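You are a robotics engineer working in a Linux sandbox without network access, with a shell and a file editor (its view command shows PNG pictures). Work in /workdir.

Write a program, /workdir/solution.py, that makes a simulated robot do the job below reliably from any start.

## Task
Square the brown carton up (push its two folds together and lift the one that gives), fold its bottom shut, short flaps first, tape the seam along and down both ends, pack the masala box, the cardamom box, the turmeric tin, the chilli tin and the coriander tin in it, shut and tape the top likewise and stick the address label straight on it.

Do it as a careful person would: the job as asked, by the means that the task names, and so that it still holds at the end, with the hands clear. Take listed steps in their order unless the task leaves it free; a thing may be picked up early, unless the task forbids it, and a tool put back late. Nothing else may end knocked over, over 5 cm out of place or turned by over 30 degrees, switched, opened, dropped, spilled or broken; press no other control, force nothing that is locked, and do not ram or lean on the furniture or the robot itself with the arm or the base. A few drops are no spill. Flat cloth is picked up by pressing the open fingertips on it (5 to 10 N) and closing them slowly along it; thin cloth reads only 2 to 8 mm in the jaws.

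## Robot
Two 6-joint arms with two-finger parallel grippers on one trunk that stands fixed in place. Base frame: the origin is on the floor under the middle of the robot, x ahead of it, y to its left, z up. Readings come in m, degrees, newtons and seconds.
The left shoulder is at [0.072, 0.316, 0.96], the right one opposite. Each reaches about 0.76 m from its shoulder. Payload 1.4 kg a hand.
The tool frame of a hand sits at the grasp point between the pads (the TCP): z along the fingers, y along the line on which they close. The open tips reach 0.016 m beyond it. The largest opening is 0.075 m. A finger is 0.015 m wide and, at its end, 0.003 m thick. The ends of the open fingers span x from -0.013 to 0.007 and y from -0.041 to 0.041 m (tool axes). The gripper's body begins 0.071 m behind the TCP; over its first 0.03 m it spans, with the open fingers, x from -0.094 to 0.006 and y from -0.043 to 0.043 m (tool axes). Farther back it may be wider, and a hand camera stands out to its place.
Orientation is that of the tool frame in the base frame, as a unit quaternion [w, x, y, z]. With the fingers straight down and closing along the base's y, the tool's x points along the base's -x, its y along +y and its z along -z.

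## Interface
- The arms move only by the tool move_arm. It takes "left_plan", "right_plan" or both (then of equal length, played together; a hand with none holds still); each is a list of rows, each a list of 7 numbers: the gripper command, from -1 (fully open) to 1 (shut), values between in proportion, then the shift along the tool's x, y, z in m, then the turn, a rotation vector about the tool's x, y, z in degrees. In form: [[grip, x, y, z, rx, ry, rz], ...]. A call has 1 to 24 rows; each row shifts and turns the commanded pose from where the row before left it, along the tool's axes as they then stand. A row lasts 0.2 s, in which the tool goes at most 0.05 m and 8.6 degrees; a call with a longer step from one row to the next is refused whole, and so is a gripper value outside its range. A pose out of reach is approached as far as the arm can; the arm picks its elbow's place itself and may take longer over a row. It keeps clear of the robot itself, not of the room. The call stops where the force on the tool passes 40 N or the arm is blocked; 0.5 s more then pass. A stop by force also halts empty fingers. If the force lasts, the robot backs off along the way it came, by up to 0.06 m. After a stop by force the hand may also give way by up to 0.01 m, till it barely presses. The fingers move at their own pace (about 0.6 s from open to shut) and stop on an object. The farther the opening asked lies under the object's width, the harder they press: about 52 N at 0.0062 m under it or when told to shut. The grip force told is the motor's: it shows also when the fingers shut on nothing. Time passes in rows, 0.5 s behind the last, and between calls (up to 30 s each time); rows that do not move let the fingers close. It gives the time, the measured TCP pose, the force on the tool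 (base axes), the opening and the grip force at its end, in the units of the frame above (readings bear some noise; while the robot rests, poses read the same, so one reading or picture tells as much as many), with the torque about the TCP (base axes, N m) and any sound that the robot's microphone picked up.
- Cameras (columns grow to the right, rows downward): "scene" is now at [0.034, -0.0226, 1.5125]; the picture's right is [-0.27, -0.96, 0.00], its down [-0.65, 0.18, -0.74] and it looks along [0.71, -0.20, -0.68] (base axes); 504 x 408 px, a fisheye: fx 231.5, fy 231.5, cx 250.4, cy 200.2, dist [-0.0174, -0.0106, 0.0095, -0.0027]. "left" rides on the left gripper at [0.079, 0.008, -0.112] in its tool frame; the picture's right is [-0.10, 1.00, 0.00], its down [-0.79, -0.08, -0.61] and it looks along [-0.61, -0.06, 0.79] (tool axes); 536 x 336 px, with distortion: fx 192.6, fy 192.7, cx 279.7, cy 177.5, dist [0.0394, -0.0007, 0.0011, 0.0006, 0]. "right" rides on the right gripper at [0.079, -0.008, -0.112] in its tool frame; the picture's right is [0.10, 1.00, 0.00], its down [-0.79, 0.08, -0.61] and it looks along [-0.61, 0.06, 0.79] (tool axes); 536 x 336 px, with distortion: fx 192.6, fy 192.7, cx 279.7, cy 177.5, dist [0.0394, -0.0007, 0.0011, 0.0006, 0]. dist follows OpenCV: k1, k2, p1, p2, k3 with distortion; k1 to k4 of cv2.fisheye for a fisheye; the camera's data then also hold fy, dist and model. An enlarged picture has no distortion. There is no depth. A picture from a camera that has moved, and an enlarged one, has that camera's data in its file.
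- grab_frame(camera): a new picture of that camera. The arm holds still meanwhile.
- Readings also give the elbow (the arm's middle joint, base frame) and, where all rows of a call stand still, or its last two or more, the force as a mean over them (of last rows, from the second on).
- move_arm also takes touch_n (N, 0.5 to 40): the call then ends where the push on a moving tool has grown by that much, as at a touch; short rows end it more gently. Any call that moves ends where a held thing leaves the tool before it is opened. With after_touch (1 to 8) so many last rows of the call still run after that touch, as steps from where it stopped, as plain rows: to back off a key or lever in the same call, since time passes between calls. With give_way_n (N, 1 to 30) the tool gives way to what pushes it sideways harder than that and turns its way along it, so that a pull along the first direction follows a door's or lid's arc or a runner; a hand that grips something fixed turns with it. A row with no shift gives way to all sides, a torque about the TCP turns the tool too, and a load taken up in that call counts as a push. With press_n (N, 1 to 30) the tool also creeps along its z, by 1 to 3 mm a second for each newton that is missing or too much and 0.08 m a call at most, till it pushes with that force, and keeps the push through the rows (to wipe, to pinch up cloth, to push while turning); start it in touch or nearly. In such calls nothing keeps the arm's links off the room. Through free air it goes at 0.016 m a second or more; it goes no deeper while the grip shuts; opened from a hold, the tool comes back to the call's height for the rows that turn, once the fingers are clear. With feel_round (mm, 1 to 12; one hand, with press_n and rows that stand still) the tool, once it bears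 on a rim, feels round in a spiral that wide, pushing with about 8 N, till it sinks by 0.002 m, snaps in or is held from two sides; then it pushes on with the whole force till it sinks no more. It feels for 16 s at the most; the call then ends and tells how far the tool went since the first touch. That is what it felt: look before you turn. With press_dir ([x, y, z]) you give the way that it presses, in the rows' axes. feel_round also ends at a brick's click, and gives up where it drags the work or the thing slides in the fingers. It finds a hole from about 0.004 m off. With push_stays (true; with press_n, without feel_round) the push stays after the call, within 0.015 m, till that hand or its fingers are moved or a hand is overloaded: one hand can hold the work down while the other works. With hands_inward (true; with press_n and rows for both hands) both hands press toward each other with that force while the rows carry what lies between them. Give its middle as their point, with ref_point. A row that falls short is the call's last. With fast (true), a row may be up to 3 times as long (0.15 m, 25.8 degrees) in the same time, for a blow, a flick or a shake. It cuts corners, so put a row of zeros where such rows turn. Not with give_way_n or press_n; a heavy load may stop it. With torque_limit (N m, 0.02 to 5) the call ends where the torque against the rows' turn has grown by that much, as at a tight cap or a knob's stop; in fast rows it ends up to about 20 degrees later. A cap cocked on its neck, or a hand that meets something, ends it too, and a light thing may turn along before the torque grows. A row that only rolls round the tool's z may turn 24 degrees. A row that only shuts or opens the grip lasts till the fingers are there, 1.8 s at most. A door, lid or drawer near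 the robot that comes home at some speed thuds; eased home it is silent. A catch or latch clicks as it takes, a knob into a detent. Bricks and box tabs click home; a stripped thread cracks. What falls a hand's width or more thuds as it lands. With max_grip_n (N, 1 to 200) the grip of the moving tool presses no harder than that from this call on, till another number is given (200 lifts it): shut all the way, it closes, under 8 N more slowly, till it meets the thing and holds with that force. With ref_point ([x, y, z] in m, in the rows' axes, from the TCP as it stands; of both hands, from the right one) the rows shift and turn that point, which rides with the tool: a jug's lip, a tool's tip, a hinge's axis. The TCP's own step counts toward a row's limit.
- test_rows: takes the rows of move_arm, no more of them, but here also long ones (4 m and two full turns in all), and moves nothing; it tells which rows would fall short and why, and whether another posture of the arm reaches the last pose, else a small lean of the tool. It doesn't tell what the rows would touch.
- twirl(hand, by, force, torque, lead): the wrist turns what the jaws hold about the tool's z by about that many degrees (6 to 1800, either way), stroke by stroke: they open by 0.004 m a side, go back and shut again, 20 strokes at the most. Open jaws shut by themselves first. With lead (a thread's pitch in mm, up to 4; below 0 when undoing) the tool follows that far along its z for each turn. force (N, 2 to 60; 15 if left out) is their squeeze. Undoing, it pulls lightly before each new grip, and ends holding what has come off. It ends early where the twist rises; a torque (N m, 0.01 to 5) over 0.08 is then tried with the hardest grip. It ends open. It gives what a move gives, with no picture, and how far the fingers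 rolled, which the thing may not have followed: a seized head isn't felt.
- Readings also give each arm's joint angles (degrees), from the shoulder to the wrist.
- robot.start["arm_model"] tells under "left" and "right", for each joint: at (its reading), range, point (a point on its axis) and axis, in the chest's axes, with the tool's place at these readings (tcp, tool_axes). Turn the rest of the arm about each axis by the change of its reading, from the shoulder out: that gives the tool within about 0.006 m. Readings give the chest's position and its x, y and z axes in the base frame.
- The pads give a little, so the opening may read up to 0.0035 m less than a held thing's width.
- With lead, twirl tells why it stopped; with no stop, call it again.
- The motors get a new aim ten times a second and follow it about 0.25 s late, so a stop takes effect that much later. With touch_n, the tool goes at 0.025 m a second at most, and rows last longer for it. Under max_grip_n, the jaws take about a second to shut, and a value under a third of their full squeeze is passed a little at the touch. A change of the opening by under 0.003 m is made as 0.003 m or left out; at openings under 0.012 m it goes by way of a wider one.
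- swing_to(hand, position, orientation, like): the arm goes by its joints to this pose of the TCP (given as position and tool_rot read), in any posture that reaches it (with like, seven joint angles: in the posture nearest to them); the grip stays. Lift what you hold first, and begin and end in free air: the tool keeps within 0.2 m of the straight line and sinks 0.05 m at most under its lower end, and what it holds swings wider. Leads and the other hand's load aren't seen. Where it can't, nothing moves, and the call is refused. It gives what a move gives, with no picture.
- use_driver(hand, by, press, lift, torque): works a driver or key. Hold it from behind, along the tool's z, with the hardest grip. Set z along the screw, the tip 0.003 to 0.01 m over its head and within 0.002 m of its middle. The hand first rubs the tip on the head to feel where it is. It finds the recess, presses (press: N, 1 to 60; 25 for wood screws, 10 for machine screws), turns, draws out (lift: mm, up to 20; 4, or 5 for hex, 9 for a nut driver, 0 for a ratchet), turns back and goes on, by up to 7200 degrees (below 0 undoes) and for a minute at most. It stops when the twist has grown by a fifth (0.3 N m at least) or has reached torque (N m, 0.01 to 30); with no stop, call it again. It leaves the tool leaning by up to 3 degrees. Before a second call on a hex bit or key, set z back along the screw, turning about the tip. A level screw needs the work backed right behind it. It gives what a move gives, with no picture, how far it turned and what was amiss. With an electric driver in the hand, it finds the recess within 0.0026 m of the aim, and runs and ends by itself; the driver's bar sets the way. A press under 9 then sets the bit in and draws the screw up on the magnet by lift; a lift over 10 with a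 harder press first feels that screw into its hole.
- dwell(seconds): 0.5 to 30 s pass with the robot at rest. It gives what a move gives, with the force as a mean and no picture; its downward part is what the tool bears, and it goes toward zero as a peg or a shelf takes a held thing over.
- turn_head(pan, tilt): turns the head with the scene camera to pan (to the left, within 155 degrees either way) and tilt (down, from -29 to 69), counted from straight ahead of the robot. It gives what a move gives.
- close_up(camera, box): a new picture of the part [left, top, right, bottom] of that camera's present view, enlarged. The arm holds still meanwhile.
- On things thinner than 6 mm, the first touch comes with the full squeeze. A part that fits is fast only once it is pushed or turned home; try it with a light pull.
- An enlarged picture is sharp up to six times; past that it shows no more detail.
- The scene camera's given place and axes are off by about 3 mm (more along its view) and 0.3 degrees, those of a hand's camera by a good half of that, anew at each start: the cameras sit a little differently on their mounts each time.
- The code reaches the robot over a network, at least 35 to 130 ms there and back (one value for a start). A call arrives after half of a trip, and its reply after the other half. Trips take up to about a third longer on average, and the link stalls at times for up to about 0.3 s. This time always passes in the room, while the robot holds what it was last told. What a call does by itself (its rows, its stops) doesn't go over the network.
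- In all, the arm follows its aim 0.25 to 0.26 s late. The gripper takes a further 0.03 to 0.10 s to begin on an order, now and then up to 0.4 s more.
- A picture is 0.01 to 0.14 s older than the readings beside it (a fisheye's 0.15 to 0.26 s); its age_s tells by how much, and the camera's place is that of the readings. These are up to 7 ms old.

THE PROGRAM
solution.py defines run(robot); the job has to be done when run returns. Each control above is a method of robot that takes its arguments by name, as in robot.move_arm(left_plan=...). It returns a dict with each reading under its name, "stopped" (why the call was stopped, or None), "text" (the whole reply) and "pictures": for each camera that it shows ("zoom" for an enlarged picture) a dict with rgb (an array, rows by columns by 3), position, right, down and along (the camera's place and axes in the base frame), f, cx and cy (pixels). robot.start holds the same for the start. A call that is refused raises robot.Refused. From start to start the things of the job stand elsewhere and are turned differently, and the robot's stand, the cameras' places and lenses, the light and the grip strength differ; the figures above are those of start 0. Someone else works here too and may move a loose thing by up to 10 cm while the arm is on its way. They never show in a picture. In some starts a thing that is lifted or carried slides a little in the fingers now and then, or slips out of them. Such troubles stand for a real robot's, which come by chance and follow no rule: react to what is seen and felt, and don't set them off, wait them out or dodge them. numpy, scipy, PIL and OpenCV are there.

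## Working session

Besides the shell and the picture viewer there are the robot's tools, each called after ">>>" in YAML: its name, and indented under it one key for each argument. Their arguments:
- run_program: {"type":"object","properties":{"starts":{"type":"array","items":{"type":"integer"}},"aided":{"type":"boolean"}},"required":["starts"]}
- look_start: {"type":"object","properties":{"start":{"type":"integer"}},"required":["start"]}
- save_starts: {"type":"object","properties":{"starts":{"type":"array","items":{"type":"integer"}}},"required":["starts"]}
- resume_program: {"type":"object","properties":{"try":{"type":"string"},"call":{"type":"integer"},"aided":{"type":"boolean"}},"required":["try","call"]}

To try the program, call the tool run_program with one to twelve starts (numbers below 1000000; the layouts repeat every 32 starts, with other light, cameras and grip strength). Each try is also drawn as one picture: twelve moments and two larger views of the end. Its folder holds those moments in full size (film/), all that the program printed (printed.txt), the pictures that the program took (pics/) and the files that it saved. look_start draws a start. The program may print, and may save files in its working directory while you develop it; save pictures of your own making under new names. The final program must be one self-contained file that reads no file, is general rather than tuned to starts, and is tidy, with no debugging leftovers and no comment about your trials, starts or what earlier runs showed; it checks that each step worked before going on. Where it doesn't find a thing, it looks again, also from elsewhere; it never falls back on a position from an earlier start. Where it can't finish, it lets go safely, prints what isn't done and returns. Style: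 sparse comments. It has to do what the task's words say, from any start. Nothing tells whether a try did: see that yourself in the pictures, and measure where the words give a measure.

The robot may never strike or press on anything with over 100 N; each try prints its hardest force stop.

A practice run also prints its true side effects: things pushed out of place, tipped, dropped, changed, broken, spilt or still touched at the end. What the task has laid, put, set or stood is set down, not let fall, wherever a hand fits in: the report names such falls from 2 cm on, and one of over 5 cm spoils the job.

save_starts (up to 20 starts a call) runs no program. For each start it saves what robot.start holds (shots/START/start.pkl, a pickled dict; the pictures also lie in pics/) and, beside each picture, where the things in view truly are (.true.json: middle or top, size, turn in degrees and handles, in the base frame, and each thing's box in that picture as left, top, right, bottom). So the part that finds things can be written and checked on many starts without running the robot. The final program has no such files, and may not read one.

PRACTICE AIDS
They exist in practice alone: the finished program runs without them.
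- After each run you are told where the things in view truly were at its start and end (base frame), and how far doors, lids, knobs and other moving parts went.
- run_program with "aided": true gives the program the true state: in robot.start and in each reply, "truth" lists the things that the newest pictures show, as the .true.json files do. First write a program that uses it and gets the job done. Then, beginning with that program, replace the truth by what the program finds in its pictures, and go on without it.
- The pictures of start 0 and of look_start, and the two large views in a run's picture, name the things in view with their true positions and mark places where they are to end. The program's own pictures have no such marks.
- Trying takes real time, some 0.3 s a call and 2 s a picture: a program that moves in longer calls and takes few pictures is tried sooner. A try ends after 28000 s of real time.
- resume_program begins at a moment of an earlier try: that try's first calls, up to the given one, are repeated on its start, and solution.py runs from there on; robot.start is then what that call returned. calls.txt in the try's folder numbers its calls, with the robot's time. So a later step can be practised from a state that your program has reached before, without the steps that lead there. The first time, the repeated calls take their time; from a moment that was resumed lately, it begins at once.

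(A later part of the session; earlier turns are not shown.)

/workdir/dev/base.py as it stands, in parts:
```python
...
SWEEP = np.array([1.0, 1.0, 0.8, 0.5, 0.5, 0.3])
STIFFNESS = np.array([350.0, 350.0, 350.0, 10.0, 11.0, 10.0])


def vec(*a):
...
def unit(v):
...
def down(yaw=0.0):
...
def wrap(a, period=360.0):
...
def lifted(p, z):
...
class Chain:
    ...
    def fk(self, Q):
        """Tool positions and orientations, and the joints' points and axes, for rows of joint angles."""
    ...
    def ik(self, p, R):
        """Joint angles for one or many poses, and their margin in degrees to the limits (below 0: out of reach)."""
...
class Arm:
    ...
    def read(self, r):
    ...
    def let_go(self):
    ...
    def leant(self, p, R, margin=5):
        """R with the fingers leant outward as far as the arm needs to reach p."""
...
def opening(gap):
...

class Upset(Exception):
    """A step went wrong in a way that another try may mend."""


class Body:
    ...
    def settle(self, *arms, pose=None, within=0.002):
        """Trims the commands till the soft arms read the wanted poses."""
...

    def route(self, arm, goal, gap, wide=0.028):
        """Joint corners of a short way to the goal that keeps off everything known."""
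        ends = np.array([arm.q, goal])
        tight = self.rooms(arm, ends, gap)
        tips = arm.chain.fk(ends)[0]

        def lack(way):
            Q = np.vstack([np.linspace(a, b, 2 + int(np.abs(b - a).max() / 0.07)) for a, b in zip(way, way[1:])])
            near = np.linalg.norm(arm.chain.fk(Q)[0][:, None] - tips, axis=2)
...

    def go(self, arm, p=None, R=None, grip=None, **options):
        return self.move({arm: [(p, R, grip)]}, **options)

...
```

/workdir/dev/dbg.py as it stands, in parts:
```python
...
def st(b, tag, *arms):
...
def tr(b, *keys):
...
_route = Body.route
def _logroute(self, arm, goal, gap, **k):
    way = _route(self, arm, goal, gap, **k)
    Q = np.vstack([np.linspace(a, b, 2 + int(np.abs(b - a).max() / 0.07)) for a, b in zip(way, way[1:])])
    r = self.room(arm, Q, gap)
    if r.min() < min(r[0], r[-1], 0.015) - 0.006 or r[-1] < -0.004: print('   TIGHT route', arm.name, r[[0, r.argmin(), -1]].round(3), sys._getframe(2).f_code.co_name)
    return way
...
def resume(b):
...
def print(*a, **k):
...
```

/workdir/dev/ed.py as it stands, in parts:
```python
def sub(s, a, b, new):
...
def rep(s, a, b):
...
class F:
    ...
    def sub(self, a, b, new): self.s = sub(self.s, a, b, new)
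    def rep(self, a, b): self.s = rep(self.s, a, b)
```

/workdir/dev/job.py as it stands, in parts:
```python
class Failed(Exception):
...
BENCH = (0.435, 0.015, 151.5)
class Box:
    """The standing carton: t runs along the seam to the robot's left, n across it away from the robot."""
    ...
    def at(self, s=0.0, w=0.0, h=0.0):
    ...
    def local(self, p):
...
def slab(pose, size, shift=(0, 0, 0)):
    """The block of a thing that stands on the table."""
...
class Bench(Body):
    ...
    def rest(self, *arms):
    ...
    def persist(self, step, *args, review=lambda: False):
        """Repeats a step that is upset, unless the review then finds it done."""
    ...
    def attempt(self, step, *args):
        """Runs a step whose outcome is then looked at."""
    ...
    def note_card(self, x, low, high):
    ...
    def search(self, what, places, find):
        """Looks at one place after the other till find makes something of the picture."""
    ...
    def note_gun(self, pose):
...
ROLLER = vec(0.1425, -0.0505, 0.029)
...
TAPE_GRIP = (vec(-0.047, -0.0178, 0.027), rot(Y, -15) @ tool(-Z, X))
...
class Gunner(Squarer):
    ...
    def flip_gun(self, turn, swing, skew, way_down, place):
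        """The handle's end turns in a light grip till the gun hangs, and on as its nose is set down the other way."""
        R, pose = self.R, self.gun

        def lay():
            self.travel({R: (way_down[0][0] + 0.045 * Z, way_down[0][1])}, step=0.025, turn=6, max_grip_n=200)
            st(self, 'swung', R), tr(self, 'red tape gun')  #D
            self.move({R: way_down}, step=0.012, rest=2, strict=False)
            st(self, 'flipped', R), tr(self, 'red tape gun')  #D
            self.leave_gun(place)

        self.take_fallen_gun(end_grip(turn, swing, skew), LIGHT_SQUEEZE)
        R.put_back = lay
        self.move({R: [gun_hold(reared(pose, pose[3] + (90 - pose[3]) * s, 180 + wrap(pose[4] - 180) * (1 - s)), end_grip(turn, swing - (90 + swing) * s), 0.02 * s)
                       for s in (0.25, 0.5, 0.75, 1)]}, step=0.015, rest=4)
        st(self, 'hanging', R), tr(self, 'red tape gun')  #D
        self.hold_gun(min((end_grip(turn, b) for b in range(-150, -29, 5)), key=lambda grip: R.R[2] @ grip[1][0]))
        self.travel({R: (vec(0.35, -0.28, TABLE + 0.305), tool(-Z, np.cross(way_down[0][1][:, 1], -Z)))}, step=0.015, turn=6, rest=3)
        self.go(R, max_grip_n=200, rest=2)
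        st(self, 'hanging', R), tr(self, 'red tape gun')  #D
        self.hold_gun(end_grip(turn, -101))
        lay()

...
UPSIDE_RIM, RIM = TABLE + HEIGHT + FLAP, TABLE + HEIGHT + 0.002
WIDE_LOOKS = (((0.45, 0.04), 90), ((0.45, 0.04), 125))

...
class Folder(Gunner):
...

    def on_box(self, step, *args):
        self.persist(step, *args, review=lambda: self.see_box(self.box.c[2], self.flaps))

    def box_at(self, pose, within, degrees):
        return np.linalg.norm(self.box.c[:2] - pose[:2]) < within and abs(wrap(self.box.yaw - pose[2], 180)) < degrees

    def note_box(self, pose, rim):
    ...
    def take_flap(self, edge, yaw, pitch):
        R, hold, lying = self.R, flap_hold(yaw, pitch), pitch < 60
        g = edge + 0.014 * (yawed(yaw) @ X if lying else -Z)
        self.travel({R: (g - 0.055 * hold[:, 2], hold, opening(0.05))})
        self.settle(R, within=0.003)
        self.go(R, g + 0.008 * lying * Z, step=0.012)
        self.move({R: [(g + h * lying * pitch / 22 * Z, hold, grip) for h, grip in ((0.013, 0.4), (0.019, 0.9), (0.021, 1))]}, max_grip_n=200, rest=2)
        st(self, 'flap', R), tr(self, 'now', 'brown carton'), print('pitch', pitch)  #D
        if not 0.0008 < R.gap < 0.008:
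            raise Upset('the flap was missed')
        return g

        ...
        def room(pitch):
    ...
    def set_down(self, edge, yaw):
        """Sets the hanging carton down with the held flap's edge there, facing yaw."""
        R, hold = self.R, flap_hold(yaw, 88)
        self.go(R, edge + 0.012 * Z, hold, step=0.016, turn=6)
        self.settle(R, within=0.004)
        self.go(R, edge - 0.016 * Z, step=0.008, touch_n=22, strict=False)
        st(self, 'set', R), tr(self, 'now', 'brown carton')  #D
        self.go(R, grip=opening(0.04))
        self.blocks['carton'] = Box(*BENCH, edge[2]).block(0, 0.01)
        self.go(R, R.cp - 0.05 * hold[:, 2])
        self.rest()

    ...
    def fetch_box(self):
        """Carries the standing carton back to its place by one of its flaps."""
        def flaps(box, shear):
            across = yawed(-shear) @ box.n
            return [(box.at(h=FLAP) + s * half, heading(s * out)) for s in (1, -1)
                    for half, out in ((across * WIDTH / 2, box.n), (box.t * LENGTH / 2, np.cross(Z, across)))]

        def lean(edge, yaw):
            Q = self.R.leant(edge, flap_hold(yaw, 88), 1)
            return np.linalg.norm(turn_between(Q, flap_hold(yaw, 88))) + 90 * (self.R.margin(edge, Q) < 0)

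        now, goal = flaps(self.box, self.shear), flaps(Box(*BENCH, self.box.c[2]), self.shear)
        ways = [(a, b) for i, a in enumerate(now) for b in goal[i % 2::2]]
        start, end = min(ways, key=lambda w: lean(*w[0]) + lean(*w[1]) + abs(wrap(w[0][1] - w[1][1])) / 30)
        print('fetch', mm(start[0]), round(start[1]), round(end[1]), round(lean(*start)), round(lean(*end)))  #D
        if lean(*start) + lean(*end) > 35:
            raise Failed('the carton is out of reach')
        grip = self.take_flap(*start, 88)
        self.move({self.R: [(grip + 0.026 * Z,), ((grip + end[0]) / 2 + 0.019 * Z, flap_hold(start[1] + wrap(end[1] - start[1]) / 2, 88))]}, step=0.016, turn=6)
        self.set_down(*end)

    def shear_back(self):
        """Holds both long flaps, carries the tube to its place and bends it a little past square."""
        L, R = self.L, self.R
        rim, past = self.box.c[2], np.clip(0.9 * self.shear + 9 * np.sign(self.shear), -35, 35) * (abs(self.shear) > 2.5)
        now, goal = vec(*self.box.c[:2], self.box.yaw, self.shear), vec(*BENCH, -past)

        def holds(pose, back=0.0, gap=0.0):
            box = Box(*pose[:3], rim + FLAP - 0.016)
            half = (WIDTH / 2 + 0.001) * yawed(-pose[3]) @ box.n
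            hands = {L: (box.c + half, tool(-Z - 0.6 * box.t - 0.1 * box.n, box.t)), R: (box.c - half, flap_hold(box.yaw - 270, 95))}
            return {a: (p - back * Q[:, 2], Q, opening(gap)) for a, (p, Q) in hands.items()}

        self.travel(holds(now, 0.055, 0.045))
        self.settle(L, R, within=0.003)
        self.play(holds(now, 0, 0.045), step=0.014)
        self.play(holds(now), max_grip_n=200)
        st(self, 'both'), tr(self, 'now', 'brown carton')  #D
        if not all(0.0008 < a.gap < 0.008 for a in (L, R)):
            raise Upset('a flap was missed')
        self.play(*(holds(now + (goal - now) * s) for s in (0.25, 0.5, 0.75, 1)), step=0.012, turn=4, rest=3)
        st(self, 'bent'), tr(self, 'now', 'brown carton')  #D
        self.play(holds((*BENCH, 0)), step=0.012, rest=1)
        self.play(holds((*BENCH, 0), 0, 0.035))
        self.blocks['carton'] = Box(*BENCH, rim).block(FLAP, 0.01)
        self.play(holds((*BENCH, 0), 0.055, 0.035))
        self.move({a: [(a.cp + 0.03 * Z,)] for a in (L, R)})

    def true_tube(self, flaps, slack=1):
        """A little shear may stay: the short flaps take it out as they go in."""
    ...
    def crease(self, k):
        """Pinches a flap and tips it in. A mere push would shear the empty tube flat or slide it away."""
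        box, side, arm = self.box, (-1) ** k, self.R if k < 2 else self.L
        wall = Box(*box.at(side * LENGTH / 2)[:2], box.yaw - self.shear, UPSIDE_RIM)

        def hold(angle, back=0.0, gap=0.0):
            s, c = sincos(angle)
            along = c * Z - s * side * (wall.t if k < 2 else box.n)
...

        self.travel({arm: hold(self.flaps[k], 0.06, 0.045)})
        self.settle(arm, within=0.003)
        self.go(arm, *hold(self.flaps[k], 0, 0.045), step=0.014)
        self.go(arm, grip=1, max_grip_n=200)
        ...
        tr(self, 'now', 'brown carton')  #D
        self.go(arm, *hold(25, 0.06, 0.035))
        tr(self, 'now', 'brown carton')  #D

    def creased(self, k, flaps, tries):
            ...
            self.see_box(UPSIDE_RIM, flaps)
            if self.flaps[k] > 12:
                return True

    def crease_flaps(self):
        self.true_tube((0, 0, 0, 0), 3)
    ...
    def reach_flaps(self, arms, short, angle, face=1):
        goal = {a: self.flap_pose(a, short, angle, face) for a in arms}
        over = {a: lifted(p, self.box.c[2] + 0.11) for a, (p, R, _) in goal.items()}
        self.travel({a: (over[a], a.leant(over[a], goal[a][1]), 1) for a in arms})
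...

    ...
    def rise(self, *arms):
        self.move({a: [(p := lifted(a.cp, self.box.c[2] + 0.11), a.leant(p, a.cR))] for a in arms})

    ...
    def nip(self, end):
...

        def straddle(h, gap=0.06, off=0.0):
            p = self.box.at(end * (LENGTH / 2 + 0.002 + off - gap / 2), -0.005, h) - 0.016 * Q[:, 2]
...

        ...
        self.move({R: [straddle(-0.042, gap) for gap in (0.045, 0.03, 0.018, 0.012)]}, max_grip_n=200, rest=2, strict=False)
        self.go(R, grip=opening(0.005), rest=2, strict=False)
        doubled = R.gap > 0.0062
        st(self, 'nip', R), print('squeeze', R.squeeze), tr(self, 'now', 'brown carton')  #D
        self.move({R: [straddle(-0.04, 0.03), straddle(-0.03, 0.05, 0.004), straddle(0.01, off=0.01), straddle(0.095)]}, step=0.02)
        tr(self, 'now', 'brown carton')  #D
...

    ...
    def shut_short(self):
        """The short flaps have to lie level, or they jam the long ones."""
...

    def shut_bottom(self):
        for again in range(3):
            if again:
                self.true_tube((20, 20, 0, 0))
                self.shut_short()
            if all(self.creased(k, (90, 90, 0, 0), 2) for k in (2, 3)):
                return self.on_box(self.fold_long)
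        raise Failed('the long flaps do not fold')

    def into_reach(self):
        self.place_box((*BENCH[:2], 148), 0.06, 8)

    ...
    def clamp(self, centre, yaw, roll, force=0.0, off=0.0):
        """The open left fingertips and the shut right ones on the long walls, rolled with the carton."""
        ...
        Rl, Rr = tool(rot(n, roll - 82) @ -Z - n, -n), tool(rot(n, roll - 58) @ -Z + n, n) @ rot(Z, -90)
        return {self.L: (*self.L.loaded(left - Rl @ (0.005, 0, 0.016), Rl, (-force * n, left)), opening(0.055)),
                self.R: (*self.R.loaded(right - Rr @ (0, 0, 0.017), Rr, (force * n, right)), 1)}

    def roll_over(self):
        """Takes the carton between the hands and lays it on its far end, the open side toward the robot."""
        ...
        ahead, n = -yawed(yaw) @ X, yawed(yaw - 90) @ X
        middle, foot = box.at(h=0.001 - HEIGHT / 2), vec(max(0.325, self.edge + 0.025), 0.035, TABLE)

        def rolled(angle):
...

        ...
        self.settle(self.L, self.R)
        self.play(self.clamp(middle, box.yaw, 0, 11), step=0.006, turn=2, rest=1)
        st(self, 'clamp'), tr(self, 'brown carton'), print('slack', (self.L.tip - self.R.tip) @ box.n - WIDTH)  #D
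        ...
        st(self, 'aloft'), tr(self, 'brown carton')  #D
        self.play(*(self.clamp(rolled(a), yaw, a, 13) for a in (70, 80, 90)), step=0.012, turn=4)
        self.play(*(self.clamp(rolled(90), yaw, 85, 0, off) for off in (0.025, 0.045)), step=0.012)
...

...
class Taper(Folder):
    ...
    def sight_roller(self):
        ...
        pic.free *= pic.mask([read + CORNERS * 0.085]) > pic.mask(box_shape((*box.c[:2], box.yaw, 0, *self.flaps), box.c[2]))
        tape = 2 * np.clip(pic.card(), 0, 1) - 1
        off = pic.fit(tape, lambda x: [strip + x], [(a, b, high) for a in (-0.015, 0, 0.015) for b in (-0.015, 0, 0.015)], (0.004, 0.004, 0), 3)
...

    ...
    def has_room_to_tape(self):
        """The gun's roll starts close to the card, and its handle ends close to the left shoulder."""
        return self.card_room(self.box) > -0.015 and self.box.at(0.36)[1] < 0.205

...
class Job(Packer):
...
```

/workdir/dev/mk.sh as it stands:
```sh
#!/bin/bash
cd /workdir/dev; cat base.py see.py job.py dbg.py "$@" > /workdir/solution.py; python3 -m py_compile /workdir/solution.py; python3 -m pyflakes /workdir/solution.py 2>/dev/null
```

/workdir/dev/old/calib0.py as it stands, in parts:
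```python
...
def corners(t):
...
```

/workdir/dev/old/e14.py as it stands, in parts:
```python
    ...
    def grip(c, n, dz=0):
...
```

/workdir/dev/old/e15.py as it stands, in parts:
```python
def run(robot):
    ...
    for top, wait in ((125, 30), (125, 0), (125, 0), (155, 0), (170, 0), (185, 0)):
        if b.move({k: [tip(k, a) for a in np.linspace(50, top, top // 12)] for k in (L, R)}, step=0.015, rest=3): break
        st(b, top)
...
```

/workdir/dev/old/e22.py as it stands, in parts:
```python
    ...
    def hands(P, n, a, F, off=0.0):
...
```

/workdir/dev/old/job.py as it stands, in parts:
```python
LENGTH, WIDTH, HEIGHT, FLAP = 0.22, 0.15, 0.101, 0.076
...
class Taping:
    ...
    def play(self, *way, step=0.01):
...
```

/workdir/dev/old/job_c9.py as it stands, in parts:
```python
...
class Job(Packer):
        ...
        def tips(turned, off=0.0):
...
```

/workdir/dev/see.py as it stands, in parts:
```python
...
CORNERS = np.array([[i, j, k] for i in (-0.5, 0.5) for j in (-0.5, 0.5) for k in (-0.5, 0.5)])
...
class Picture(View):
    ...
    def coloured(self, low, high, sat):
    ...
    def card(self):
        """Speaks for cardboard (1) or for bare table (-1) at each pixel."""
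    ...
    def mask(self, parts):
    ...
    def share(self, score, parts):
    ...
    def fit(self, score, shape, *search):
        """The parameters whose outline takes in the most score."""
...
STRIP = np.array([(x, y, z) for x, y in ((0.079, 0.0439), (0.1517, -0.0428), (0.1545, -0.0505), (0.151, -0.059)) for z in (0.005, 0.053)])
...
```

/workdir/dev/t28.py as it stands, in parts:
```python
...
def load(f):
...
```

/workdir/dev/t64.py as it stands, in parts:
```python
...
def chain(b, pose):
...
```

```bash
cd /workdir/dev; python3 - <<'EOF'
from ed import *
with F('base.py') as f:
    f.rep("STIFFNESS = np.array([350.0, 350.0, 350.0, 10.0, 11.0, 10.0])\n", "STIFFNESS = np.array([350.0, 350.0, 350.0, 10.0, 11.0, 10.0])\nFIXTURES = ('other arm', 'upper arm', 'trunk', 'table', 'wall', 'card', 'unseen')\n")
    f.rep("class Upset(Exception):", '''def filled(corners, step):
    return np.vstack([np.linspace(a, b, 2 + int(np.abs(b - a).max() / step)) for a, b in zip(corners, corners[1:])])


class Upset(Exception):''')
    f.sub("    def route(self", "    def go(self", '''    def route(self, arm, goal, gap):
        """Joint corners of a short way to the goal. It gives loose things a wide berth and comes at them head on."""
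        ends = np.array([arm.q, goal])
        tight, (tips, hands, _, _) = self.rooms(arm, ends, gap), arm.chain.fk(ends)
        berths = [(name, *((0.026, 0.2) if name in FIXTURES else (0.042, 0.5))) for name in tight]

        def rated(way):
            Q = filled(way, 0.07)
            near, rooms = np.linalg.norm(arm.chain.fk(Q)[0][:, None] - tips, axis=2), self.rooms(arm, Q, gap)
            lack = sum(max((np.minimum(wide, (tight[name] - 0.004 + slope * near).min(1)) - rooms[name]).max(), 0) for name, wide, slope in berths)
            return 400 * lack + np.linalg.norm(np.diff(way, axis=0) * SWEEP, axis=1).sum(), lack, way

        def best_of(vias, *others):
            return min((*others, *(rated(np.array([ends[0], *np.clip(v, low, high), ends[1]])) for v in vias)), key=lambda r: r[0])

        if not rated(ends)[1]:
            return ends
        low, high = (arm.chain.limits + vec(0.12, -0.12)).T
        best = best_of(ends - np.radians([0, a, e, 0, 0, 0]) for a in (0, 10, 25) for e in (0, 15, 30))
        for k in (1, 0):
            offs = tips[k] + np.array([d * unit(way) for d in (0.05, 0.1) for way in (Z, -hands[k][:, 2], 1.01 * Z - hands[k][:, 2])])
            q, margin = arm.chain.ik(offs, np.array([arm.leant(p, hands[k]) for p in offs]))
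            best = best_of(((best[2][1], v) if k else (v, best[2][2]) for v in (ends[k], *q[margin > 0])), best)
        for k in range(260):
            if k >= 20 and best[1] < 0.00003 * k:
                break
            moved = self.dice.choice([[1, 0], [0, 1], [1, 1]])[:, None] * self.dice.normal(0, self.dice.choice([0.05, 0.15, 0.4]), 6)
            best = best_of([best[2][1:3] + moved], best)
        self.lack = best[1], k  #D
        return best[2]

    def paced(self, arm, way, gap, step):
        """Poses along the way, a row apart, and closer together where room is scarce."""
        Q = filled(way, 0.025)
        p, R, _, _ = arm.chain.fk(Q)
        pace = np.clip(0.6 * self.room(arm, Q[1:], gap, ignore=('trunk', 'upper arm')), min(step, 0.018), step)
        turns = Rot.from_matrix(R[:-1].transpose(0, 2, 1) @ R[1:]).magnitude()
        rows = np.r_[0, np.cumsum(np.maximum(np.linalg.norm(np.diff(p, axis=0), axis=1), 0.31 * turns) / pace)]
        picked = np.linspace(0, rows[-1], 2 + int(rows[-1]))[1:]
        return list(zip(*arm.chain.fk(np.array([np.interp(picked, rows, q) for q in Q.T]).T)[:2]))

    def travel(self, goals, step=0.045, **options):
        """Takes arms through free air to poses (position, orientation and grip, if that changes)."""
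        for a, (p, R, *grip) in goals.items():
            R = a.leant(p, R, 0)
            gap = max(a.gap, 0.0375 * (1 - grip[0])) if grip else a.gap
            for last in (False, True):
                poses = self.paced(a, self.route(a, a.chain.ik(p, R)[0], gap), gap, min(step, 0.033) if len(a.load) else step)
                a.trim, a.twist = np.zeros(3), np.eye(3)
                why = self.move({a: [(*w, *grip) for w in (*poses[:-1], (p, R))]}, 0.048, 8.45, strict=last, **options)
                if not why:
                    break
                if 'out of reach' not in why:
                    raise Upset(why)

''')
with F('job.py') as f:
    f.rep("step=0.025, turn=6, max_grip_n=200)", "step=0.025, max_grip_n=200)")
    f.rep("step=0.015, turn=6, rest=3)", "step=0.015, rest=3)")
with F('dbg.py') as f:
    f.rep("    way = _route(self, arm, goal, gap, **k)\n", "    self.lack = 0, 0\n    way = _route(self, arm, goal, gap, **k)\n    if self.lack[0] > 0.007: print('   LACK route', arm.name, mm(self.lack[:1]), sys._getframe(2).f_code.co_name)\n")
EOF
grep -n 'travel(.*turn' job.py; cat ed.py
cat > fake.py <<'EOF'
import sys, time, pickle, glob
src = ''.join(open(f'/workdir/dev/{n}.py').read() for n in ('base', 'see', 'job'))
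exec('\n'.join(l for l in src.split('\n') if not l.endswith('#D') or 'self.lack' in l))
np.set_printoptions(precision=3, suppress=True, linewidth=200)
def mm(v): return ','.join('%d' % round(1000 * x) for x in v)
class Fake(Job):
    held = 0.003; rows = 0; quiet = 0.03
    def move(self, paths, step=0.035, turn=7.5, rest=0, strict=True, **o):
        for a, way in paths.items():
            for w in way:
                p, R, g = (old if new is None else new for old, new in zip((a.cp, a.cR, a.grip), (*w, None, None)))
                a.cp, a.cR, a.grip = p, a.leant(p, R, 0), g
            a.p, a.R = a.cp, a.cR; a.q = a.chain.ik(a.p, a.R)[0]; a.gap = max(0.0375 * (1 - a.grip), self.held)
    def route(self, arm, goal, gap):
        self.lack = 0, 0; t = time.process_time()
        way = super().route(arm, goal, gap); t = time.process_time() - t
        r = self.rooms(arm, filled(way, 0.03), gap)
        n = len(self.paced(arm, way, gap, 0.045)); self.rows += n
        near = {k: mm(v[[0, v.argmin(), -1]]) for k, v in r.items() if v.min() < (0.02 if k in FIXTURES else self.quiet)}
        if near or self.lack[1] > 40: print('  ', sys._getframe(2).f_code.co_name, arm.name[0], 'lack', mm(self.lack[:1]), self.lack[1], '%.1fs' % t, 'rows', n, near)
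        return way
    def see_box(self, rim, flaps, near=None, span=45): self.note_box(vec(*self.box.c[:2], self.box.yaw, 0, *flaps), rim)
def job(f, shot=0):
    m = pickle.load(open(glob.glob(f'/workdir/runs/{f}*.pkl')[0], 'rb'))
    class Rb: start = pickle.load(open(f'/workdir/shots/{shot}/start.pkl', 'rb'))
    b = Fake(Rb); b.__dict__.update({k: v for k, v in m[2].items() if k != 'whole'})
    if m[2].get('box'): b.box = Box(*m[2]['box'])
    b.note_card(*b.card); b.note_gun(b.gun)
    b.move({a: [(vec(0, 0.54 if a is b.L else -0.44, 0.96), down(105 * a.side), -1)] for a in (b.L, b.R)})
    return b
def do(b, name, *args):
    print(name, args)
    try: getattr(b, name)(*args)
    except (Upset, AttributeError) as e: print('   ', e)
    b.L.let_go(); b.R.let_go(); b.rest()
EOF
cat > t72.py <<'EOF'
from fake import *
b = job('122_start113/mark_*_square'); b.flat = vec(0.385, 0.05, 0); b.blocks['carton'] = [slab(b.flat, (0.253, 0.37, 0.012))]
do(b, 'lift_fold', -4, 23)
b = job('122_start113/mark_*_square'); do(b, 'overbend', 136)
b = job('122_start113/mark_*_park_gun'); do(b, 'raise_tube')
b = job('122_start113/mark_*_stand_tube')
b.note_box(vec(*BENCH, 0, 0, 0, 0, 0), UPSIDE_RIM)
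do(b, 'shear_back'); do(b, 'fetch_box')
for k in (0, 1): do(b, 'crease', k)
b.see_box(UPSIDE_RIM, (22, 22, 0, 0)); do(b, 'fold_short')
for e in (-1, 1): b.held = 0.008; do(b, 'nip', e)
b.held = 0.003; b.see_box(UPSIDE_RIM, (90, 90, 0, 0))
for k in (2, 3): do(b, 'crease', k)
b.see_box(UPSIDE_RIM, (90, 90, 25, 25)); do(b, 'fold_long')
b.see_box(UPSIDE_RIM, (90, 90, 50, 50)); do(b, 'steer_box', vec(0.43, 0, 150), False); do(b, 'steer_box', vec(0.43, 0, 160), True)
b.see_box(UPSIDE_RIM, (90, 90, 90, 90)); do(b, 'roll_over'); do(b, 'stand_upright')
b.note_box(vec(*BENCH, 0, 0, 0, 0, 0), RIM); do(b, 'spread', False); do(b, 'spread', True)
b.see_box(RIM, (-30, -40, -40, -40)); do(b, 'fold_short'); do(b, 'fold_long_over')
print(b.rows)
EOF
python3 t72.py
```

```text
def sub(s, a, b, new):
    assert s.count(a) == 1, (s.count(a), a)
    i = s.index(a); j = s.index(b, i); return s[:i] + new + s[j:]
def rep(s, a, b):
    assert s.count(a) == 1, (s.count(a), a); return s.replace(a, b)
class F:
    def __init__(self, name): self.name = name
    def __enter__(self): self.s = open(self.name).read(); return self
    def __exit__(self, t, *a):
        if t is None: open(self.name, 'w').write(self.s)
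    def sub(self, a, b, new): self.s = sub(self.s, a, b, new)
    def rep(self, a, b): self.s = rep(self.s, a, b)
lift_fold (-4, 23)
   lift_fold l lack 0 20 0.5s rows 18 {'table': '225,1,1', 'turmeric tin': '294,7,7'}
overbend (136,)
   overbend l lack 6 188 2.0s rows 21 {'table': '225,5,5', 'carton': '201,1,1', 'turmeric tin': '294,25,27'}
raise_tube ()
   take_flap r lack 0 20 0.7s rows 35 {'trunk': '27,6,6'}
   rest r lack 0 20 0.6s rows 20 {'carton': '9,9,338'}
shear_back ()
   shear_back l lack 0 20 0.5s rows 21 {'carton': '326,20,20'}
   shear_back r lack 0 20 0.6s rows 20 {'carton': '338,18,18'}
fetch_box ()
   take_flap r lack 0 20 0.6s rows 25 {'carton': '338,15,15'}
   rest r lack 0 20 0.6s rows 21 {'carton': '9,9,338'}
crease (0,)
   crease r lack 0 20 0.6s rows 27 {'carton': '338,11,11'}
   rest r lack 0 20 0.5s rows 25 {'carton': '-3,-3,338'}
crease (1,)
   crease r lack 0 20 0.5s rows 25 {'carton': '338,11,11'}
   rest r lack 0 20 0.5s rows 28 {'carton': '-3,-3,338'}
fold_short ()
   reach_flaps l lack 0 20 0.6s rows 22 {'carton': '326,20,20'}
   reach_flaps r lack 0 20 0.5s rows 25 {'carton': '338,19,19'}
   rest l lack 0 20 0.5s rows 22 {'carton': '19,19,326'}
   rest r lack 0 20 0.5s rows 25 {'carton': '19,19,338'}
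nip (-1,)
   nip r lack 0 20 0.5s rows 26 {'carton': '338,15,15'}
   rest r lack 0 20 0.5s rows 26 {'carton': '16,16,338'}
nip (1,)
   nip r lack 0 20 0.6s rows 28 {'carton': '338,19,19'}
   rest r lack 0 20 0.6s rows 25 {'carton': '19,19,338'}
crease (2,)
   crease l lack 0 20 0.5s rows 21 {'carton': '326,14,14'}
   rest l lack 0 20 0.6s rows 24 {'carton': '14,14,326'}
crease (3,)
   crease l lack 0 20 0.6s rows 26 {'carton': '326,14,14'}
   rest l lack 0 20 0.6s rows 23 {'carton': '14,14,326'}
fold_long ()
   reach_flaps l lack 0 0 0.0s rows 21 {'carton': '326,21,21'}
   reach_flaps r lack 0 20 0.5s rows 21 {'carton': '340,28,28'}
    a long flap has not gone home
   rest l lack 0 20 0.5s rows 21 {'carton': '27,27,326'}
   rest r lack 0 20 0.5s rows 20 {'carton': '27,27,340'}
steer_box (array([  0.43,   0.  , 150.  ]), False)
   steer_box l lack 0 0 0.0s rows 20 {'carton': '326,29,29'}
   steer_box r lack 0 0 0.0s rows 17 {'carton': '345,29,29'}
   rest l lack 0 0 0.0s rows 20 {'carton': '29,29,331'}
   rest r lack 0 0 0.0s rows 16 {'carton': '29,29,334'}
steer_box (array([  0.43,   0.  , 160.  ]), True)
   steer_box l lack 0 0 0.0s rows 18 {'carton': '331,27,27'}
   steer_box r lack 0 0 0.0s rows 17 {'carton': '334,29,29'}
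   rest l lack 0 0 0.0s rows 17 {'carton': '30,30,320'}
   rest r lack 0 0 0.0s rows 17 {'carton': '28,28,319'}
roll_over ()
stand_upright ()
   take_flap r lack 3 90 1.7s rows 35 {'carton': '325,24,24'}
   rest r lack 0 20 0.5s rows 25 {'carton': '9,9,358'}
spread (False,)
   reach_flaps l lack 0 0 0.0s rows 23 {'carton': '328,4,4'}
   reach_flaps r lack 0 20 0.5s rows 21 {'carton': '358,10,10'}
   rest l lack 0 20 0.4s rows 20 {'carton': '26,26,279'}
   rest r lack 0 20 0.5s rows 18 {'carton': '26,26,307'}
spread (True,)
   reach_flaps l lack 0 20 0.5s rows 21 {'carton': '279,25,25'}
   reach_flaps r lack 0 20 0.5s rows 25 {'carton': '307,25,25'}
   rest l lack 0 20 0.5s rows 21 {'carton': '25,25,279'}
   rest r lack 0 20 0.4s rows 24 {'carton': '26,26,307'}
fold_short ()
   rest l lack 0 20 0.5s rows 21 {'carton': '29,29,281'}
   rest r lack 0 20 0.5s rows 25 {'carton': '29,29,309'}
fold_long_over ()
   fold_long_over r lack 0 20 0.6s rows 32 {'carton': '30,29,29'}
    a long flap has not gone home
1275
```

```bash
cd /workdir/dev; python3 - <<'EOF'
from ed import *
with F('job.py') as f:
    f.rep("self.travel({R: (g - 0.055 * hold[:, 2], hold, opening(0.05))})", "self.travel({R: (g - (0.055 if lying else 0.08) * hold[:, 2], hold, opening(0.05))})")
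    f.rep("self.go(R, R.cp - 0.05 * hold[:, 2])", "self.go(R, R.cp - 0.075 * hold[:, 2])")
    f.rep("self.travel(holds(now, 0.055, 0.045))", "self.travel(holds(now, 0.072, 0.052))")
    f.rep("self.play(holds(now, 0, 0.045), step=0.014)", "self.play(holds(now, 0, 0.052), step=0.014)")
    f.rep("""        self.play(holds((*BENCH, 0), 0.055, 0.035))
        self.move({a: [(a.cp + 0.03 * Z,)] for a in (L, R)})
""", """        self.play(holds((*BENCH, 0), 0.072, 0.035))
""")
    f.rep("hold(self.flaps[k], 0.06, 0.045)", "hold(self.flaps[k], 0.09, 0.052)")
    f.rep("hold(self.flaps[k], 0, 0.045)", "hold(self.flaps[k], 0, 0.052)")
    f.rep("self.go(arm, *hold(25, 0.06, 0.035))", "self.go(arm, *hold(25, 0.09, 0.035))")
    f.rep("over = {a: lifted(p, self.box.c[2] + 0.11) for", "over = {a: lifted(p, self.box.c[2] + 0.125) for")
    f.rep("(p := lifted(a.cp, self.box.c[2] + 0.11), a.leant(p, a.cR))", "(p := lifted(a.cp, self.box.c[2] + 0.125), a.leant(p, a.cR))")
    f.sub("        def straddle(h", "        self.go(R, grip=opening(0.005)", '''        def straddle(h, gap=0.07, off=0.02):
            p = self.box.at(end * (LENGTH / 2 + 0.002 + off - gap / 2), -0.005, h) - 0.016 * Q[:, 2]
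            return p, R.leant(p, Q, 3), opening(gap)

        self.travel({R: straddle(0.11)})
        self.go(R, *straddle(0.055))
        self.settle(R, within=0.003)
        self.move({R: [straddle(-0.01), straddle(-0.042, 0.06, 0.002)]}, step=0.012)
        self.move({R: [straddle(-0.042, gap, 0) for gap in (0.045, 0.03, 0.018, 0.012)]}, max_grip_n=200, rest=2, strict=False)
''')
    f.rep("[straddle(-0.04, 0.03), straddle(-0.03, 0.05, 0.004), straddle(0.01, off=0.01), straddle(0.095)]", "[straddle(-0.04, 0.03, 0), straddle(-0.03, 0.05, 0.004), straddle(0.01), straddle(0.11)]")
    f.rep("tape = 2 * np.clip(pic.card(), 0, 1) - 1", "tape = 2 * np.clip(pic.warm / 0.1 - 0.5, 0, 1) * pic.coloured(-25, 65, 0) - 1")
    f.rep("self.box.at(0.36)[1] < 0.205", "np.linalg.norm((self.box.at(0.36) - self.L.chain.base)[:2]) > 0.11")
    f.sub("    def on_box(self", "    def box_at", '''    def restore(self, flaps):
        """Finds the carton after an upset and, if it has been shoved, brings it back."""
        self.see_box(self.box.c[2], flaps, (*self.box.c[:2], BENCH[2]), 90)
        if abs(self.flaps[2:]).max() < 12:
            self.true_tube(flaps, 2)
        else:
            self.into_reach()

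    def on_box(self, step, *args):
        self.persist(step, *args, review=lambda: self.restore(self.flaps))

''')
    f.rep("ways = [(a, b) for i, a in enumerate(now) for b in goal[i % 2::2]]", "ways = [(a, b) for i, a in enumerate(now) for b in goal[i % 2::2] if i % 2 == 0 or max(self.flaps[:2]) < 12]")
    f.rep("""            if self.flaps[k] > 12:
                return True
""", """            if self.flaps[k] > 12:
                return True
            self.restore(flaps)
""")
    f.sub("    def shut_bottom(self", "    def into_reach", '''    def shut_bottom(self):
        if not self.creased(2, (90, 90, 0, 0), 2):
            self.shut_short()
            self.creased(2, (90, 90, 0, 0), 2)
        if self.flaps[2] < 12 or not self.creased(3, (90, 90, 25, 0), 4):
            raise Failed('the long flaps do not fold')
        self.on_box(self.fold_long)

''')
    f.sub("        self.play(self.clamp(middle, box.yaw, 0, 11)", "        self.play(*(self.clamp(rolled(a)", '''        self.play(*(self.clamp(middle, box.yaw, 0, *k) for k in ((1, -0.003), (11, 0))[self.old:]), step=0.006, turn=2, rest=1)
        st(self, 'clamp'), tr(self, 'brown carton'), print('slack', (self.L.tip - self.R.tip) @ box.n - WIDTH)  #D
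        for s, h in ((0, 0.048), (0.25, 0.07), (0.5, 0.083), (0.75, 0.083), (1, 0.06)):
            aloft = lifted(middle + (rolled(70) - middle) * s, middle[2] + h), box.yaw + (yaw - box.yaw) * s, 70 * s
            self.play(self.clamp(*aloft, 13), step=0.012, turn=4)
            print('   tips', [mm(Box(*aloft[0][:2], aloft[1], aloft[0][2]).local(a.tip)) for a in (self.L, self.R)]), tr(self, 'brown carton')  #D
            if np.linalg.norm(self.L.tip - self.R.tip) < WIDTH - 0.018:
                self.play(self.clamp(*aloft, 0, 0.05), step=0.012)
                raise Upset('the carton has slipped from between the hands')
''')
    f.rep("    def roll_over(self):", "    old = 0  #D\n    def roll_over(self):")
EOF
python3 t72.py | grep -v '^   rest'
cat > e8.py <<'EOF'
def run(robot):
    b = Job(robot); resume(b); b.old = OLD
    b.attempt(b.roll_over)
    print(b.search('the carton', WIDE_LOOKS, b.posture))
EOF
echo 'OLD = 1' > /tmp/o.py; ./mk.sh e8.py /tmp/o.py
```

```text
lift_fold (-4, 23)
   lift_fold l lack 0 20 0.4s rows 18 {'table': '225,1,1', 'turmeric tin': '294,7,7'}
overbend (136,)
   overbend l lack 6 188 2.0s rows 21 {'table': '225,5,5', 'carton': '201,1,1', 'turmeric tin': '294,25,27'}
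raise_tube ()
   take_flap r lack 0 20 0.7s rows 35 {'trunk': '27,6,6'}
shear_back ()
fetch_box ()
crease (0,)
crease (1,)
fold_short ()
nip (-1,)
   nip r lack 0 20 0.5s rows 26 {'carton': '338,29,29'}
nip (1,)
crease (2,)
crease (3,)
fold_long ()
    a long flap has not gone home
steer_box (array([  0.43,   0.  , 150.  ]), False)
   steer_box l lack 0 0 0.0s rows 20 {'carton': '326,29,29'}
   steer_box r lack 0 0 0.0s rows 17 {'carton': '345,29,29'}
steer_box (array([  0.43,   0.  , 160.  ]), True)
   steer_box l lack 0 0 0.0s rows 18 {'carton': '331,27,27'}
   steer_box r lack 0 0 0.0s rows 17 {'carton': '334,29,29'}
roll_over ()
    'Fake' object has no attribute 'old'
stand_upright ()
    'Fake' object has no attribute 'lying'
spread (False,)
   reach_flaps l lack 0 20 0.5s rows 22 {'carton': '328,19,19'}
spread (True,)
fold_short ()
fold_long_over ()
   fold_long_over r lack 0 20 0.6s rows 29 {'carton': '45,29,29'}
    a long flap has not gone home
1203
```

```bash
cd /workdir/dev; cat > t73.py <<'EOF'
from t28 import *
for f in sorted(glob.glob('/workdir/runs/1[02]*/p*_sight_roller.png')):
    pic = load(f[:-4]); q = pickle.load(open(f[:-4] + '.pkl', 'rb'))['q'][1]
    p, Rm = (v[0] for v in R.chain.fk(q[None])[:2])
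    on = lambda x: p + (x - TAPE_GRIP[0]) @ TAPE_GRIP[1] @ Rm.T
    read, strip = on(ROLLER), on(STRIP)
    pic.free *= pic.mask([read + CORNERS * 0.075])
    out = []
    for tape in (2 * np.clip(pic.card(), 0, 1) - 1, 2 * np.clip(pic.warm / 0.1 - 0.5, 0, 1) * pic.coloured(-25, 65, 0) - 1):
        off = pic.fit(tape, lambda x: [strip + x], [(a, b, 0) for a in (-0.015, 0, 0.015) for b in (-0.015, 0, 0.015)], (0.004, 0.004, 0), 3)
        out += [(1000 * off[:2]).round(), round(pic.share(tape, [strip + off]), 2)]
    m = cv2.erode(pic.mask([strip + off]), np.ones((9, 9), np.uint8)) > 0
    print(f[14:32], *out, 'warm', np.percentile(pic.warm[m], 10).round(2), 'hue', np.percentile(wrap(pic.hue[m]), 10).round(), 'val', np.percentile(pic.val[m], 90).round(2))
EOF
python3 t73.py
```

```text
107_start105/p034_ [-2.  1.] 0.96 [-2.  0.] 0.99 warm 0.32 hue 26.0 val 0.45
107_start106/p042_ [-11.   0.] 0.19 [-11.   0.] 0.76 warm 0.13 hue 19.0 val 0.55
107_start106/p054_ [-14.   1.] 0.16 [-14.   1.] 0.76 warm 0.13 hue 18.0 val 0.55
107_start107/p031_ [3. 4.] 0.96 [3. 4.] 0.99 warm 0.46 hue 25.0 val 0.46
107_start107/p066_ [ 2. -1.] 0.98 [ 2. -1.] 0.99 warm 0.47 hue 25.0 val 0.47
108_start104/p032_ [7. 4.] 0.97 [7. 4.] 0.99 warm 0.48 hue 27.0 val 0.44
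108_start105/p031_ [ 2. -4.] 0.92 [ 1. -5.] 0.98 warm 0.29 hue 26.0 val 0.45
108_start106/p032_ [-12.  -3.] 0.15 [-12.  -3.] 0.77 warm 0.13 hue 18.0 val 0.55
108_start106/p070_ [-14.  -5.] 0.3 [-14.  -5.] 0.8 warm 0.15 hue 18.0 val 0.54
108_start106/p081_ [-11.  -4.] 0.32 [-11.  -4.] 0.8 warm 0.15 hue 19.0 val 0.55
108_start106/p093_ [-11.  -7.] 0.33 [-11.  -6.] 0.8 warm 0.16 hue 18.0 val 0.55
108_start106/p107_ [-14.  -4.] 0.32 [-13.  -4.] 0.8 warm 0.15 hue 18.0 val 0.55
108_start109/p030_ [ 0. -2.] 0.98 [-1. -1.] 0.99 warm 0.41 hue 28.0 val 0.47
108_start109/p040_ [2. 0.] 0.98 [1. 0.] 0.99 warm 0.39 hue 28.0 val 0.47
122_start113/p037_ [10. -3.] 0.99 [10. -2.] 1.0 warm 0.42 hue 25.0 val 0.46
122_start138/p043_ [-9.  6.] -0.08 [-12.   3.] 0.65 warm 0.11 hue 14.0 val 0.5
122_start138/p063_ [ 50. -35.] 0.92 [-13.   2.] 0.64 warm 0.1 hue 14.0 val 0.51
122_start138/p085_ [ 51. -37.] 0.92 [-11.   2.] 0.64 warm 0.1 hue 14.0 val 0.5
122_start138/p105_ [-9.  7.] -0.09 [-13.   3.] 0.65 warm 0.11 hue 14.0 val 0.5
```

>>> resume_program:
  try: "122_start113"
  call: 382
  aided: true

```text
start 113: the program ran to its end; ended at 1172 s after 15 calls; force stops 0; side effects: none; picture: runs/124_start113/film.png
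truly, at the start (base frame, m): brown carton middle [0.465, 0.025, 0.742], turned -90.0 degrees; masala box middle [0.57, 0.201, 0.758], turned -77.0 degrees; brown carton inside top [0.42, 0.025, 0.818], turned -90.0 degrees; cardamom box middle [0.698, 0.267, 0.758], turned -117.0 degrees; turmeric tin middle [0.371, 0.303, 0.76], turned 104.0 degrees; chilli tin middle [0.678, 0.163, 0.76], turned -179.0 degrees; coriander tin middle [0.449, 0.427, 0.76], turned 6.0 degrees; address label middle [0.455, -0.48, 0.815], turned -90.0 degrees; brown carton back bottom flap middle [0.376, -0.125, 0.751], turned to 0.0 degrees (shut 90.0, open 0.0); brown carton front bottom flap middle [0.376, 0.025, 0.742], turned to 0.0 degrees (shut 90.0, open 0.0); brown carton left bottom flap middle [0.38, 0.06, 0.748], turned to 0.0 degrees (shut 90.0, open 0.0); brown carton back wall middle [0.465, -0.125, 0.751], turned to 178.0 degrees (shut 90.0, open 0.0); brown carton left wall middle [0.465, 0.06, 0.748], turned to 2.0 degrees (shut 90.0, open 0.0); brown carton back top flap middle [0.554, -0.125, 0.751], turned to 0.0 degrees (shut 90.0, open 0.0); brown carton front top flap middle [0.554, 0.025, 0.742], turned to 0.0 degrees (shut 90.0, open 0.0); brown carton left top flap middle [0.55, 0.06, 0.748], turned to 0.0 degrees (shut 90.0, open 0.0)
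truly, at the end (base frame, m): brown carton middle [0.342, -0.053, 0.866], turned -47.0 degrees; masala box middle [0.461, 0.533, 0.758], turned -152.0 degrees; brown carton inside top [0.398, 0.0, 0.911], turned -47.0 degrees; cardamom box middle [0.698, 0.267, 0.758], turned -117.0 degrees; turmeric tin middle [0.356, 0.373, 0.76], turned 117.0 degrees; chilli tin middle [0.36, 0.474, 0.76], turned -135.0 degrees; coriander tin middle [0.449, 0.427, 0.76], turned 6.0 degrees; address label middle [0.455, -0.48, 0.815], turned -90.0 degrees
truly, parts that move: brown carton back bottom flap turns from 90 (shut) to 0 (open) degrees: 0 at the start, -6.8 to 90.5 on the way, 90.2 at the end; brown carton front bottom flap turns from 90 (shut) to 0 (open) degrees: 0 at the start, -6.2 to 90.4 on the way, 90.4 at the end; brown carton left bottom flap turns from 90 (shut) to 0 (open) degrees: 0 at the start, -1.6 to 172 on the way, 93 at the end; brown carton back wall turns from 90 (shut) to 0 (open) degrees: 178 at the start, 45 to 178 on the way, 92.5 at the end; brown carton left wall turns from 90 (shut) to 0 (open) degrees: 2 at the start, 2 to 135 on the way, 87.5 at the end; brown carton back top flap turns from 90 (shut) to 0 (open) degrees: 0 at the start, -6.8 to 14.7 on the way, 0.9 at the end; brown carton front top flap turns from 90 (shut) to 0 (open) degrees: 0 at the start, -5.3 to 11.1 on the way, 1.4 at the end; brown carton left top flap turns from 90 (shut) to 0 (open) degrees: 0 at the start, -1.3 to 0.1 on the way, 0.1 at the end
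```

```bash
cd /workdir; ./lg1 124 113; cd dev; echo 'OLD = 0' > /tmp/o.py; ./mk.sh e8.py /tmp/o.py
```

```text
resumed after tape_seam 0.0008
 clamp l t1157 489,104,870 e 28,8,-2 F 7,10,-1 gap 55.1
 clamp r t1157 391,-38,893 e 0,-15,-16 F -12,-14,3 gap 0.0
 T: bc 405,-36,869/-39/91
slack -0.0007429207266085036
 tips ['-12,88,-3', '8,-56,25']
 T: bc 400,-33,921/-48/98
 tips ['8,65,9', '-1,-40,53']
 T: bc 342,-53,866/-47/90
UPSET roll_over the carton has slipped from between the hands
seen box 400,-2 133,0,90,90,90,90 err 2,-2 -0.0 90
upside down
```

>>> resume_program:
  try: "122_start113"
  call: 382
  aided: true

```text
start 113: the program ran to its end; ended at 1177 s after 19 calls; force stops 0; side effects: none; picture: runs/125_start113/film.png
truly, at the start (base frame, m): brown carton middle [0.465, 0.025, 0.742], turned -90.0 degrees; masala box middle [0.57, 0.201, 0.758], turned -77.0 degrees; brown carton inside top [0.42, 0.025, 0.818], turned -90.0 degrees; cardamom box middle [0.698, 0.267, 0.758], turned -117.0 degrees; turmeric tin middle [0.371, 0.303, 0.76], turned 104.0 degrees; chilli tin middle [0.678, 0.163, 0.76], turned -179.0 degrees; coriander tin middle [0.449, 0.427, 0.76], turned 6.0 degrees; address label middle [0.455, -0.48, 0.815], turned -90.0 degrees; brown carton back bottom flap middle [0.376, -0.125, 0.751], turned to 0.0 degrees (shut 90.0, open 0.0); brown carton front bottom flap middle [0.376, 0.025, 0.742], turned to 0.0 degrees (shut 90.0, open 0.0); brown carton left bottom flap middle [0.38, 0.06, 0.748], turned to 0.0 degrees (shut 90.0, open 0.0); brown carton back wall middle [0.465, -0.125, 0.751], turned to 178.0 degrees (shut 90.0, open 0.0); brown carton left wall middle [0.465, 0.06, 0.748], turned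 to 2.0 degrees (shut 90.0, open 0.0); brown carton back top flap middle [0.554, -0.125, 0.751], turned to 0.0 degrees (shut 90.0, open 0.0); brown carton front top flap middle [0.554, 0.025, 0.742], turned to 0.0 degrees (shut 90.0, open 0.0); brown carton left top flap middle [0.55, 0.06, 0.748], turned to 0.0 degrees (shut 90.0, open 0.0)
truly, at the end (base frame, m): brown carton middle [0.36, -0.102, 0.866], turned -23.0 degrees; masala box middle [0.461, 0.533, 0.758], turned -152.0 degrees; brown carton inside top [0.39, -0.031, 0.911], turned -23.0 degrees; cardamom box middle [0.698, 0.267, 0.758], turned -117.0 degrees; turmeric tin middle [0.356, 0.373, 0.76], turned 117.0 degrees; chilli tin middle [0.36, 0.474, 0.76], turned -135.0 degrees; coriander tin middle [0.449, 0.427, 0.76], turned 6.0 degrees; address label middle [0.455, -0.48, 0.815], turned -90.0 degrees
truly, parts that move: brown carton back bottom flap turns from 90 (shut) to 0 (open) degrees: 0 at the start, 0 to 90.2 on the way, 90.2 at the end; brown carton front bottom flap turns from 90 (shut) to 0 (open) degrees: 0 at the start, 0 to 90.4 on the way, 90.4 at the end; brown carton left bottom flap turns from 90 (shut) to 0 (open) degrees: 0 at the start, 0 to 93.8 on the way, 92.7 at the end; brown carton back wall turns from 90 (shut) to 0 (open) degrees: 178 at the start, 178 to 178 on the way, 178 at the end; brown carton left wall turns from 90 (shut) to 0 (open) degrees: 2 at the start, 2 to 87.5 on the way, 87.5 at the end; brown carton back top flap turns from 90 (shut) to 0 (open) degrees: 0 at the start, 0 to 0 on the way, 0 at the end; brown carton front top flap turns from 90 (shut) to 0 (open) degrees: 0 at the start, 0 to 1.6 on the way, 1.6 at the end; brown carton left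 top flap turns from 90 (shut) to 0 (open) degrees: 0 at the start, 0 to 0.1 on the way, 0.1 at the end
```

```bash
cd /workdir; ./lg1 125 113
```

```text
resumed after tape_seam 0.0008
 clamp l t1157 482,103,864 e 20,7,-8 F 8,9,-1 gap 55.1
 clamp r t1157 391,-46,882 e 0,-23,-27 F -9,-9,2 gap 0.0
 T: bc 402,-41,872/-39/92
slack 0.0016325349381569876
 tips ['-8,87,-12', '-1,-58,31']
 T: bc 406,-35,942/-43/104
 tips ['1,82,-22', '-20,-38,78']
 T: bc 421,-30,1018/-38/132
 tips ['5,86,-29', '-29,-40,62']
 T: bc 422,-34,1013/-38/129
 tips ['-1,90,-23', '-10,-58,26']
 T: bc 401,-52,948/-34/111
 [t=1165.2] heard: thud
 tips ['7,65,13', '-14,-54,23']
 T: bc 360,-102,866/-23/90
UPSET roll_over the carton has slipped from between the hands
seen box 393,-33 157,0,90,90,90,90 err 3,-1 -0.4 90
upside down
```

```bash
cd /workdir/dev; python3 - <<'EOF'
from ed import *
with F('job.py') as f:
    f.rep("    old = 0  #D\n", "")
    f.rep("for k in ((1, -0.003), (11, 0))[self.old:]), step=0.006", "for k in ((1, -0.003), (CLAMP_FORCE, 0))), step=0.006")
    f.rep("self.clamp(*aloft, 13)", "self.clamp(*aloft, CLAMP_FORCE)")
    f.rep("self.clamp(rolled(a), yaw, a, 13)", "self.clamp(rolled(a), yaw, a, CLAMP_FORCE)")
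    f.rep("(-force * n, left)), opening(0.055))", "(-force * n, left)), opening(0.066))")
    f.rep("box.at(h=0.001 - HEIGHT / 2)", "box.at(h=-0.002 - HEIGHT / 2)")
    f.rep("WIDE_LOOKS = (", "CLAMP_FORCE = 8\nWIDE_LOOKS = (")
EOF
cat > e8.py <<'EOF'
def run(robot):
    b = Job(robot); resume(b)
    b.attempt(b.roll_over)
    print(b.search('the carton', WIDE_LOOKS, b.posture))
EOF
echo 'PEEK=("clamp", "aloft")' > /tmp/o.py; ./mk.sh e8.py /tmp/o.py
```

```text
(no output)
```

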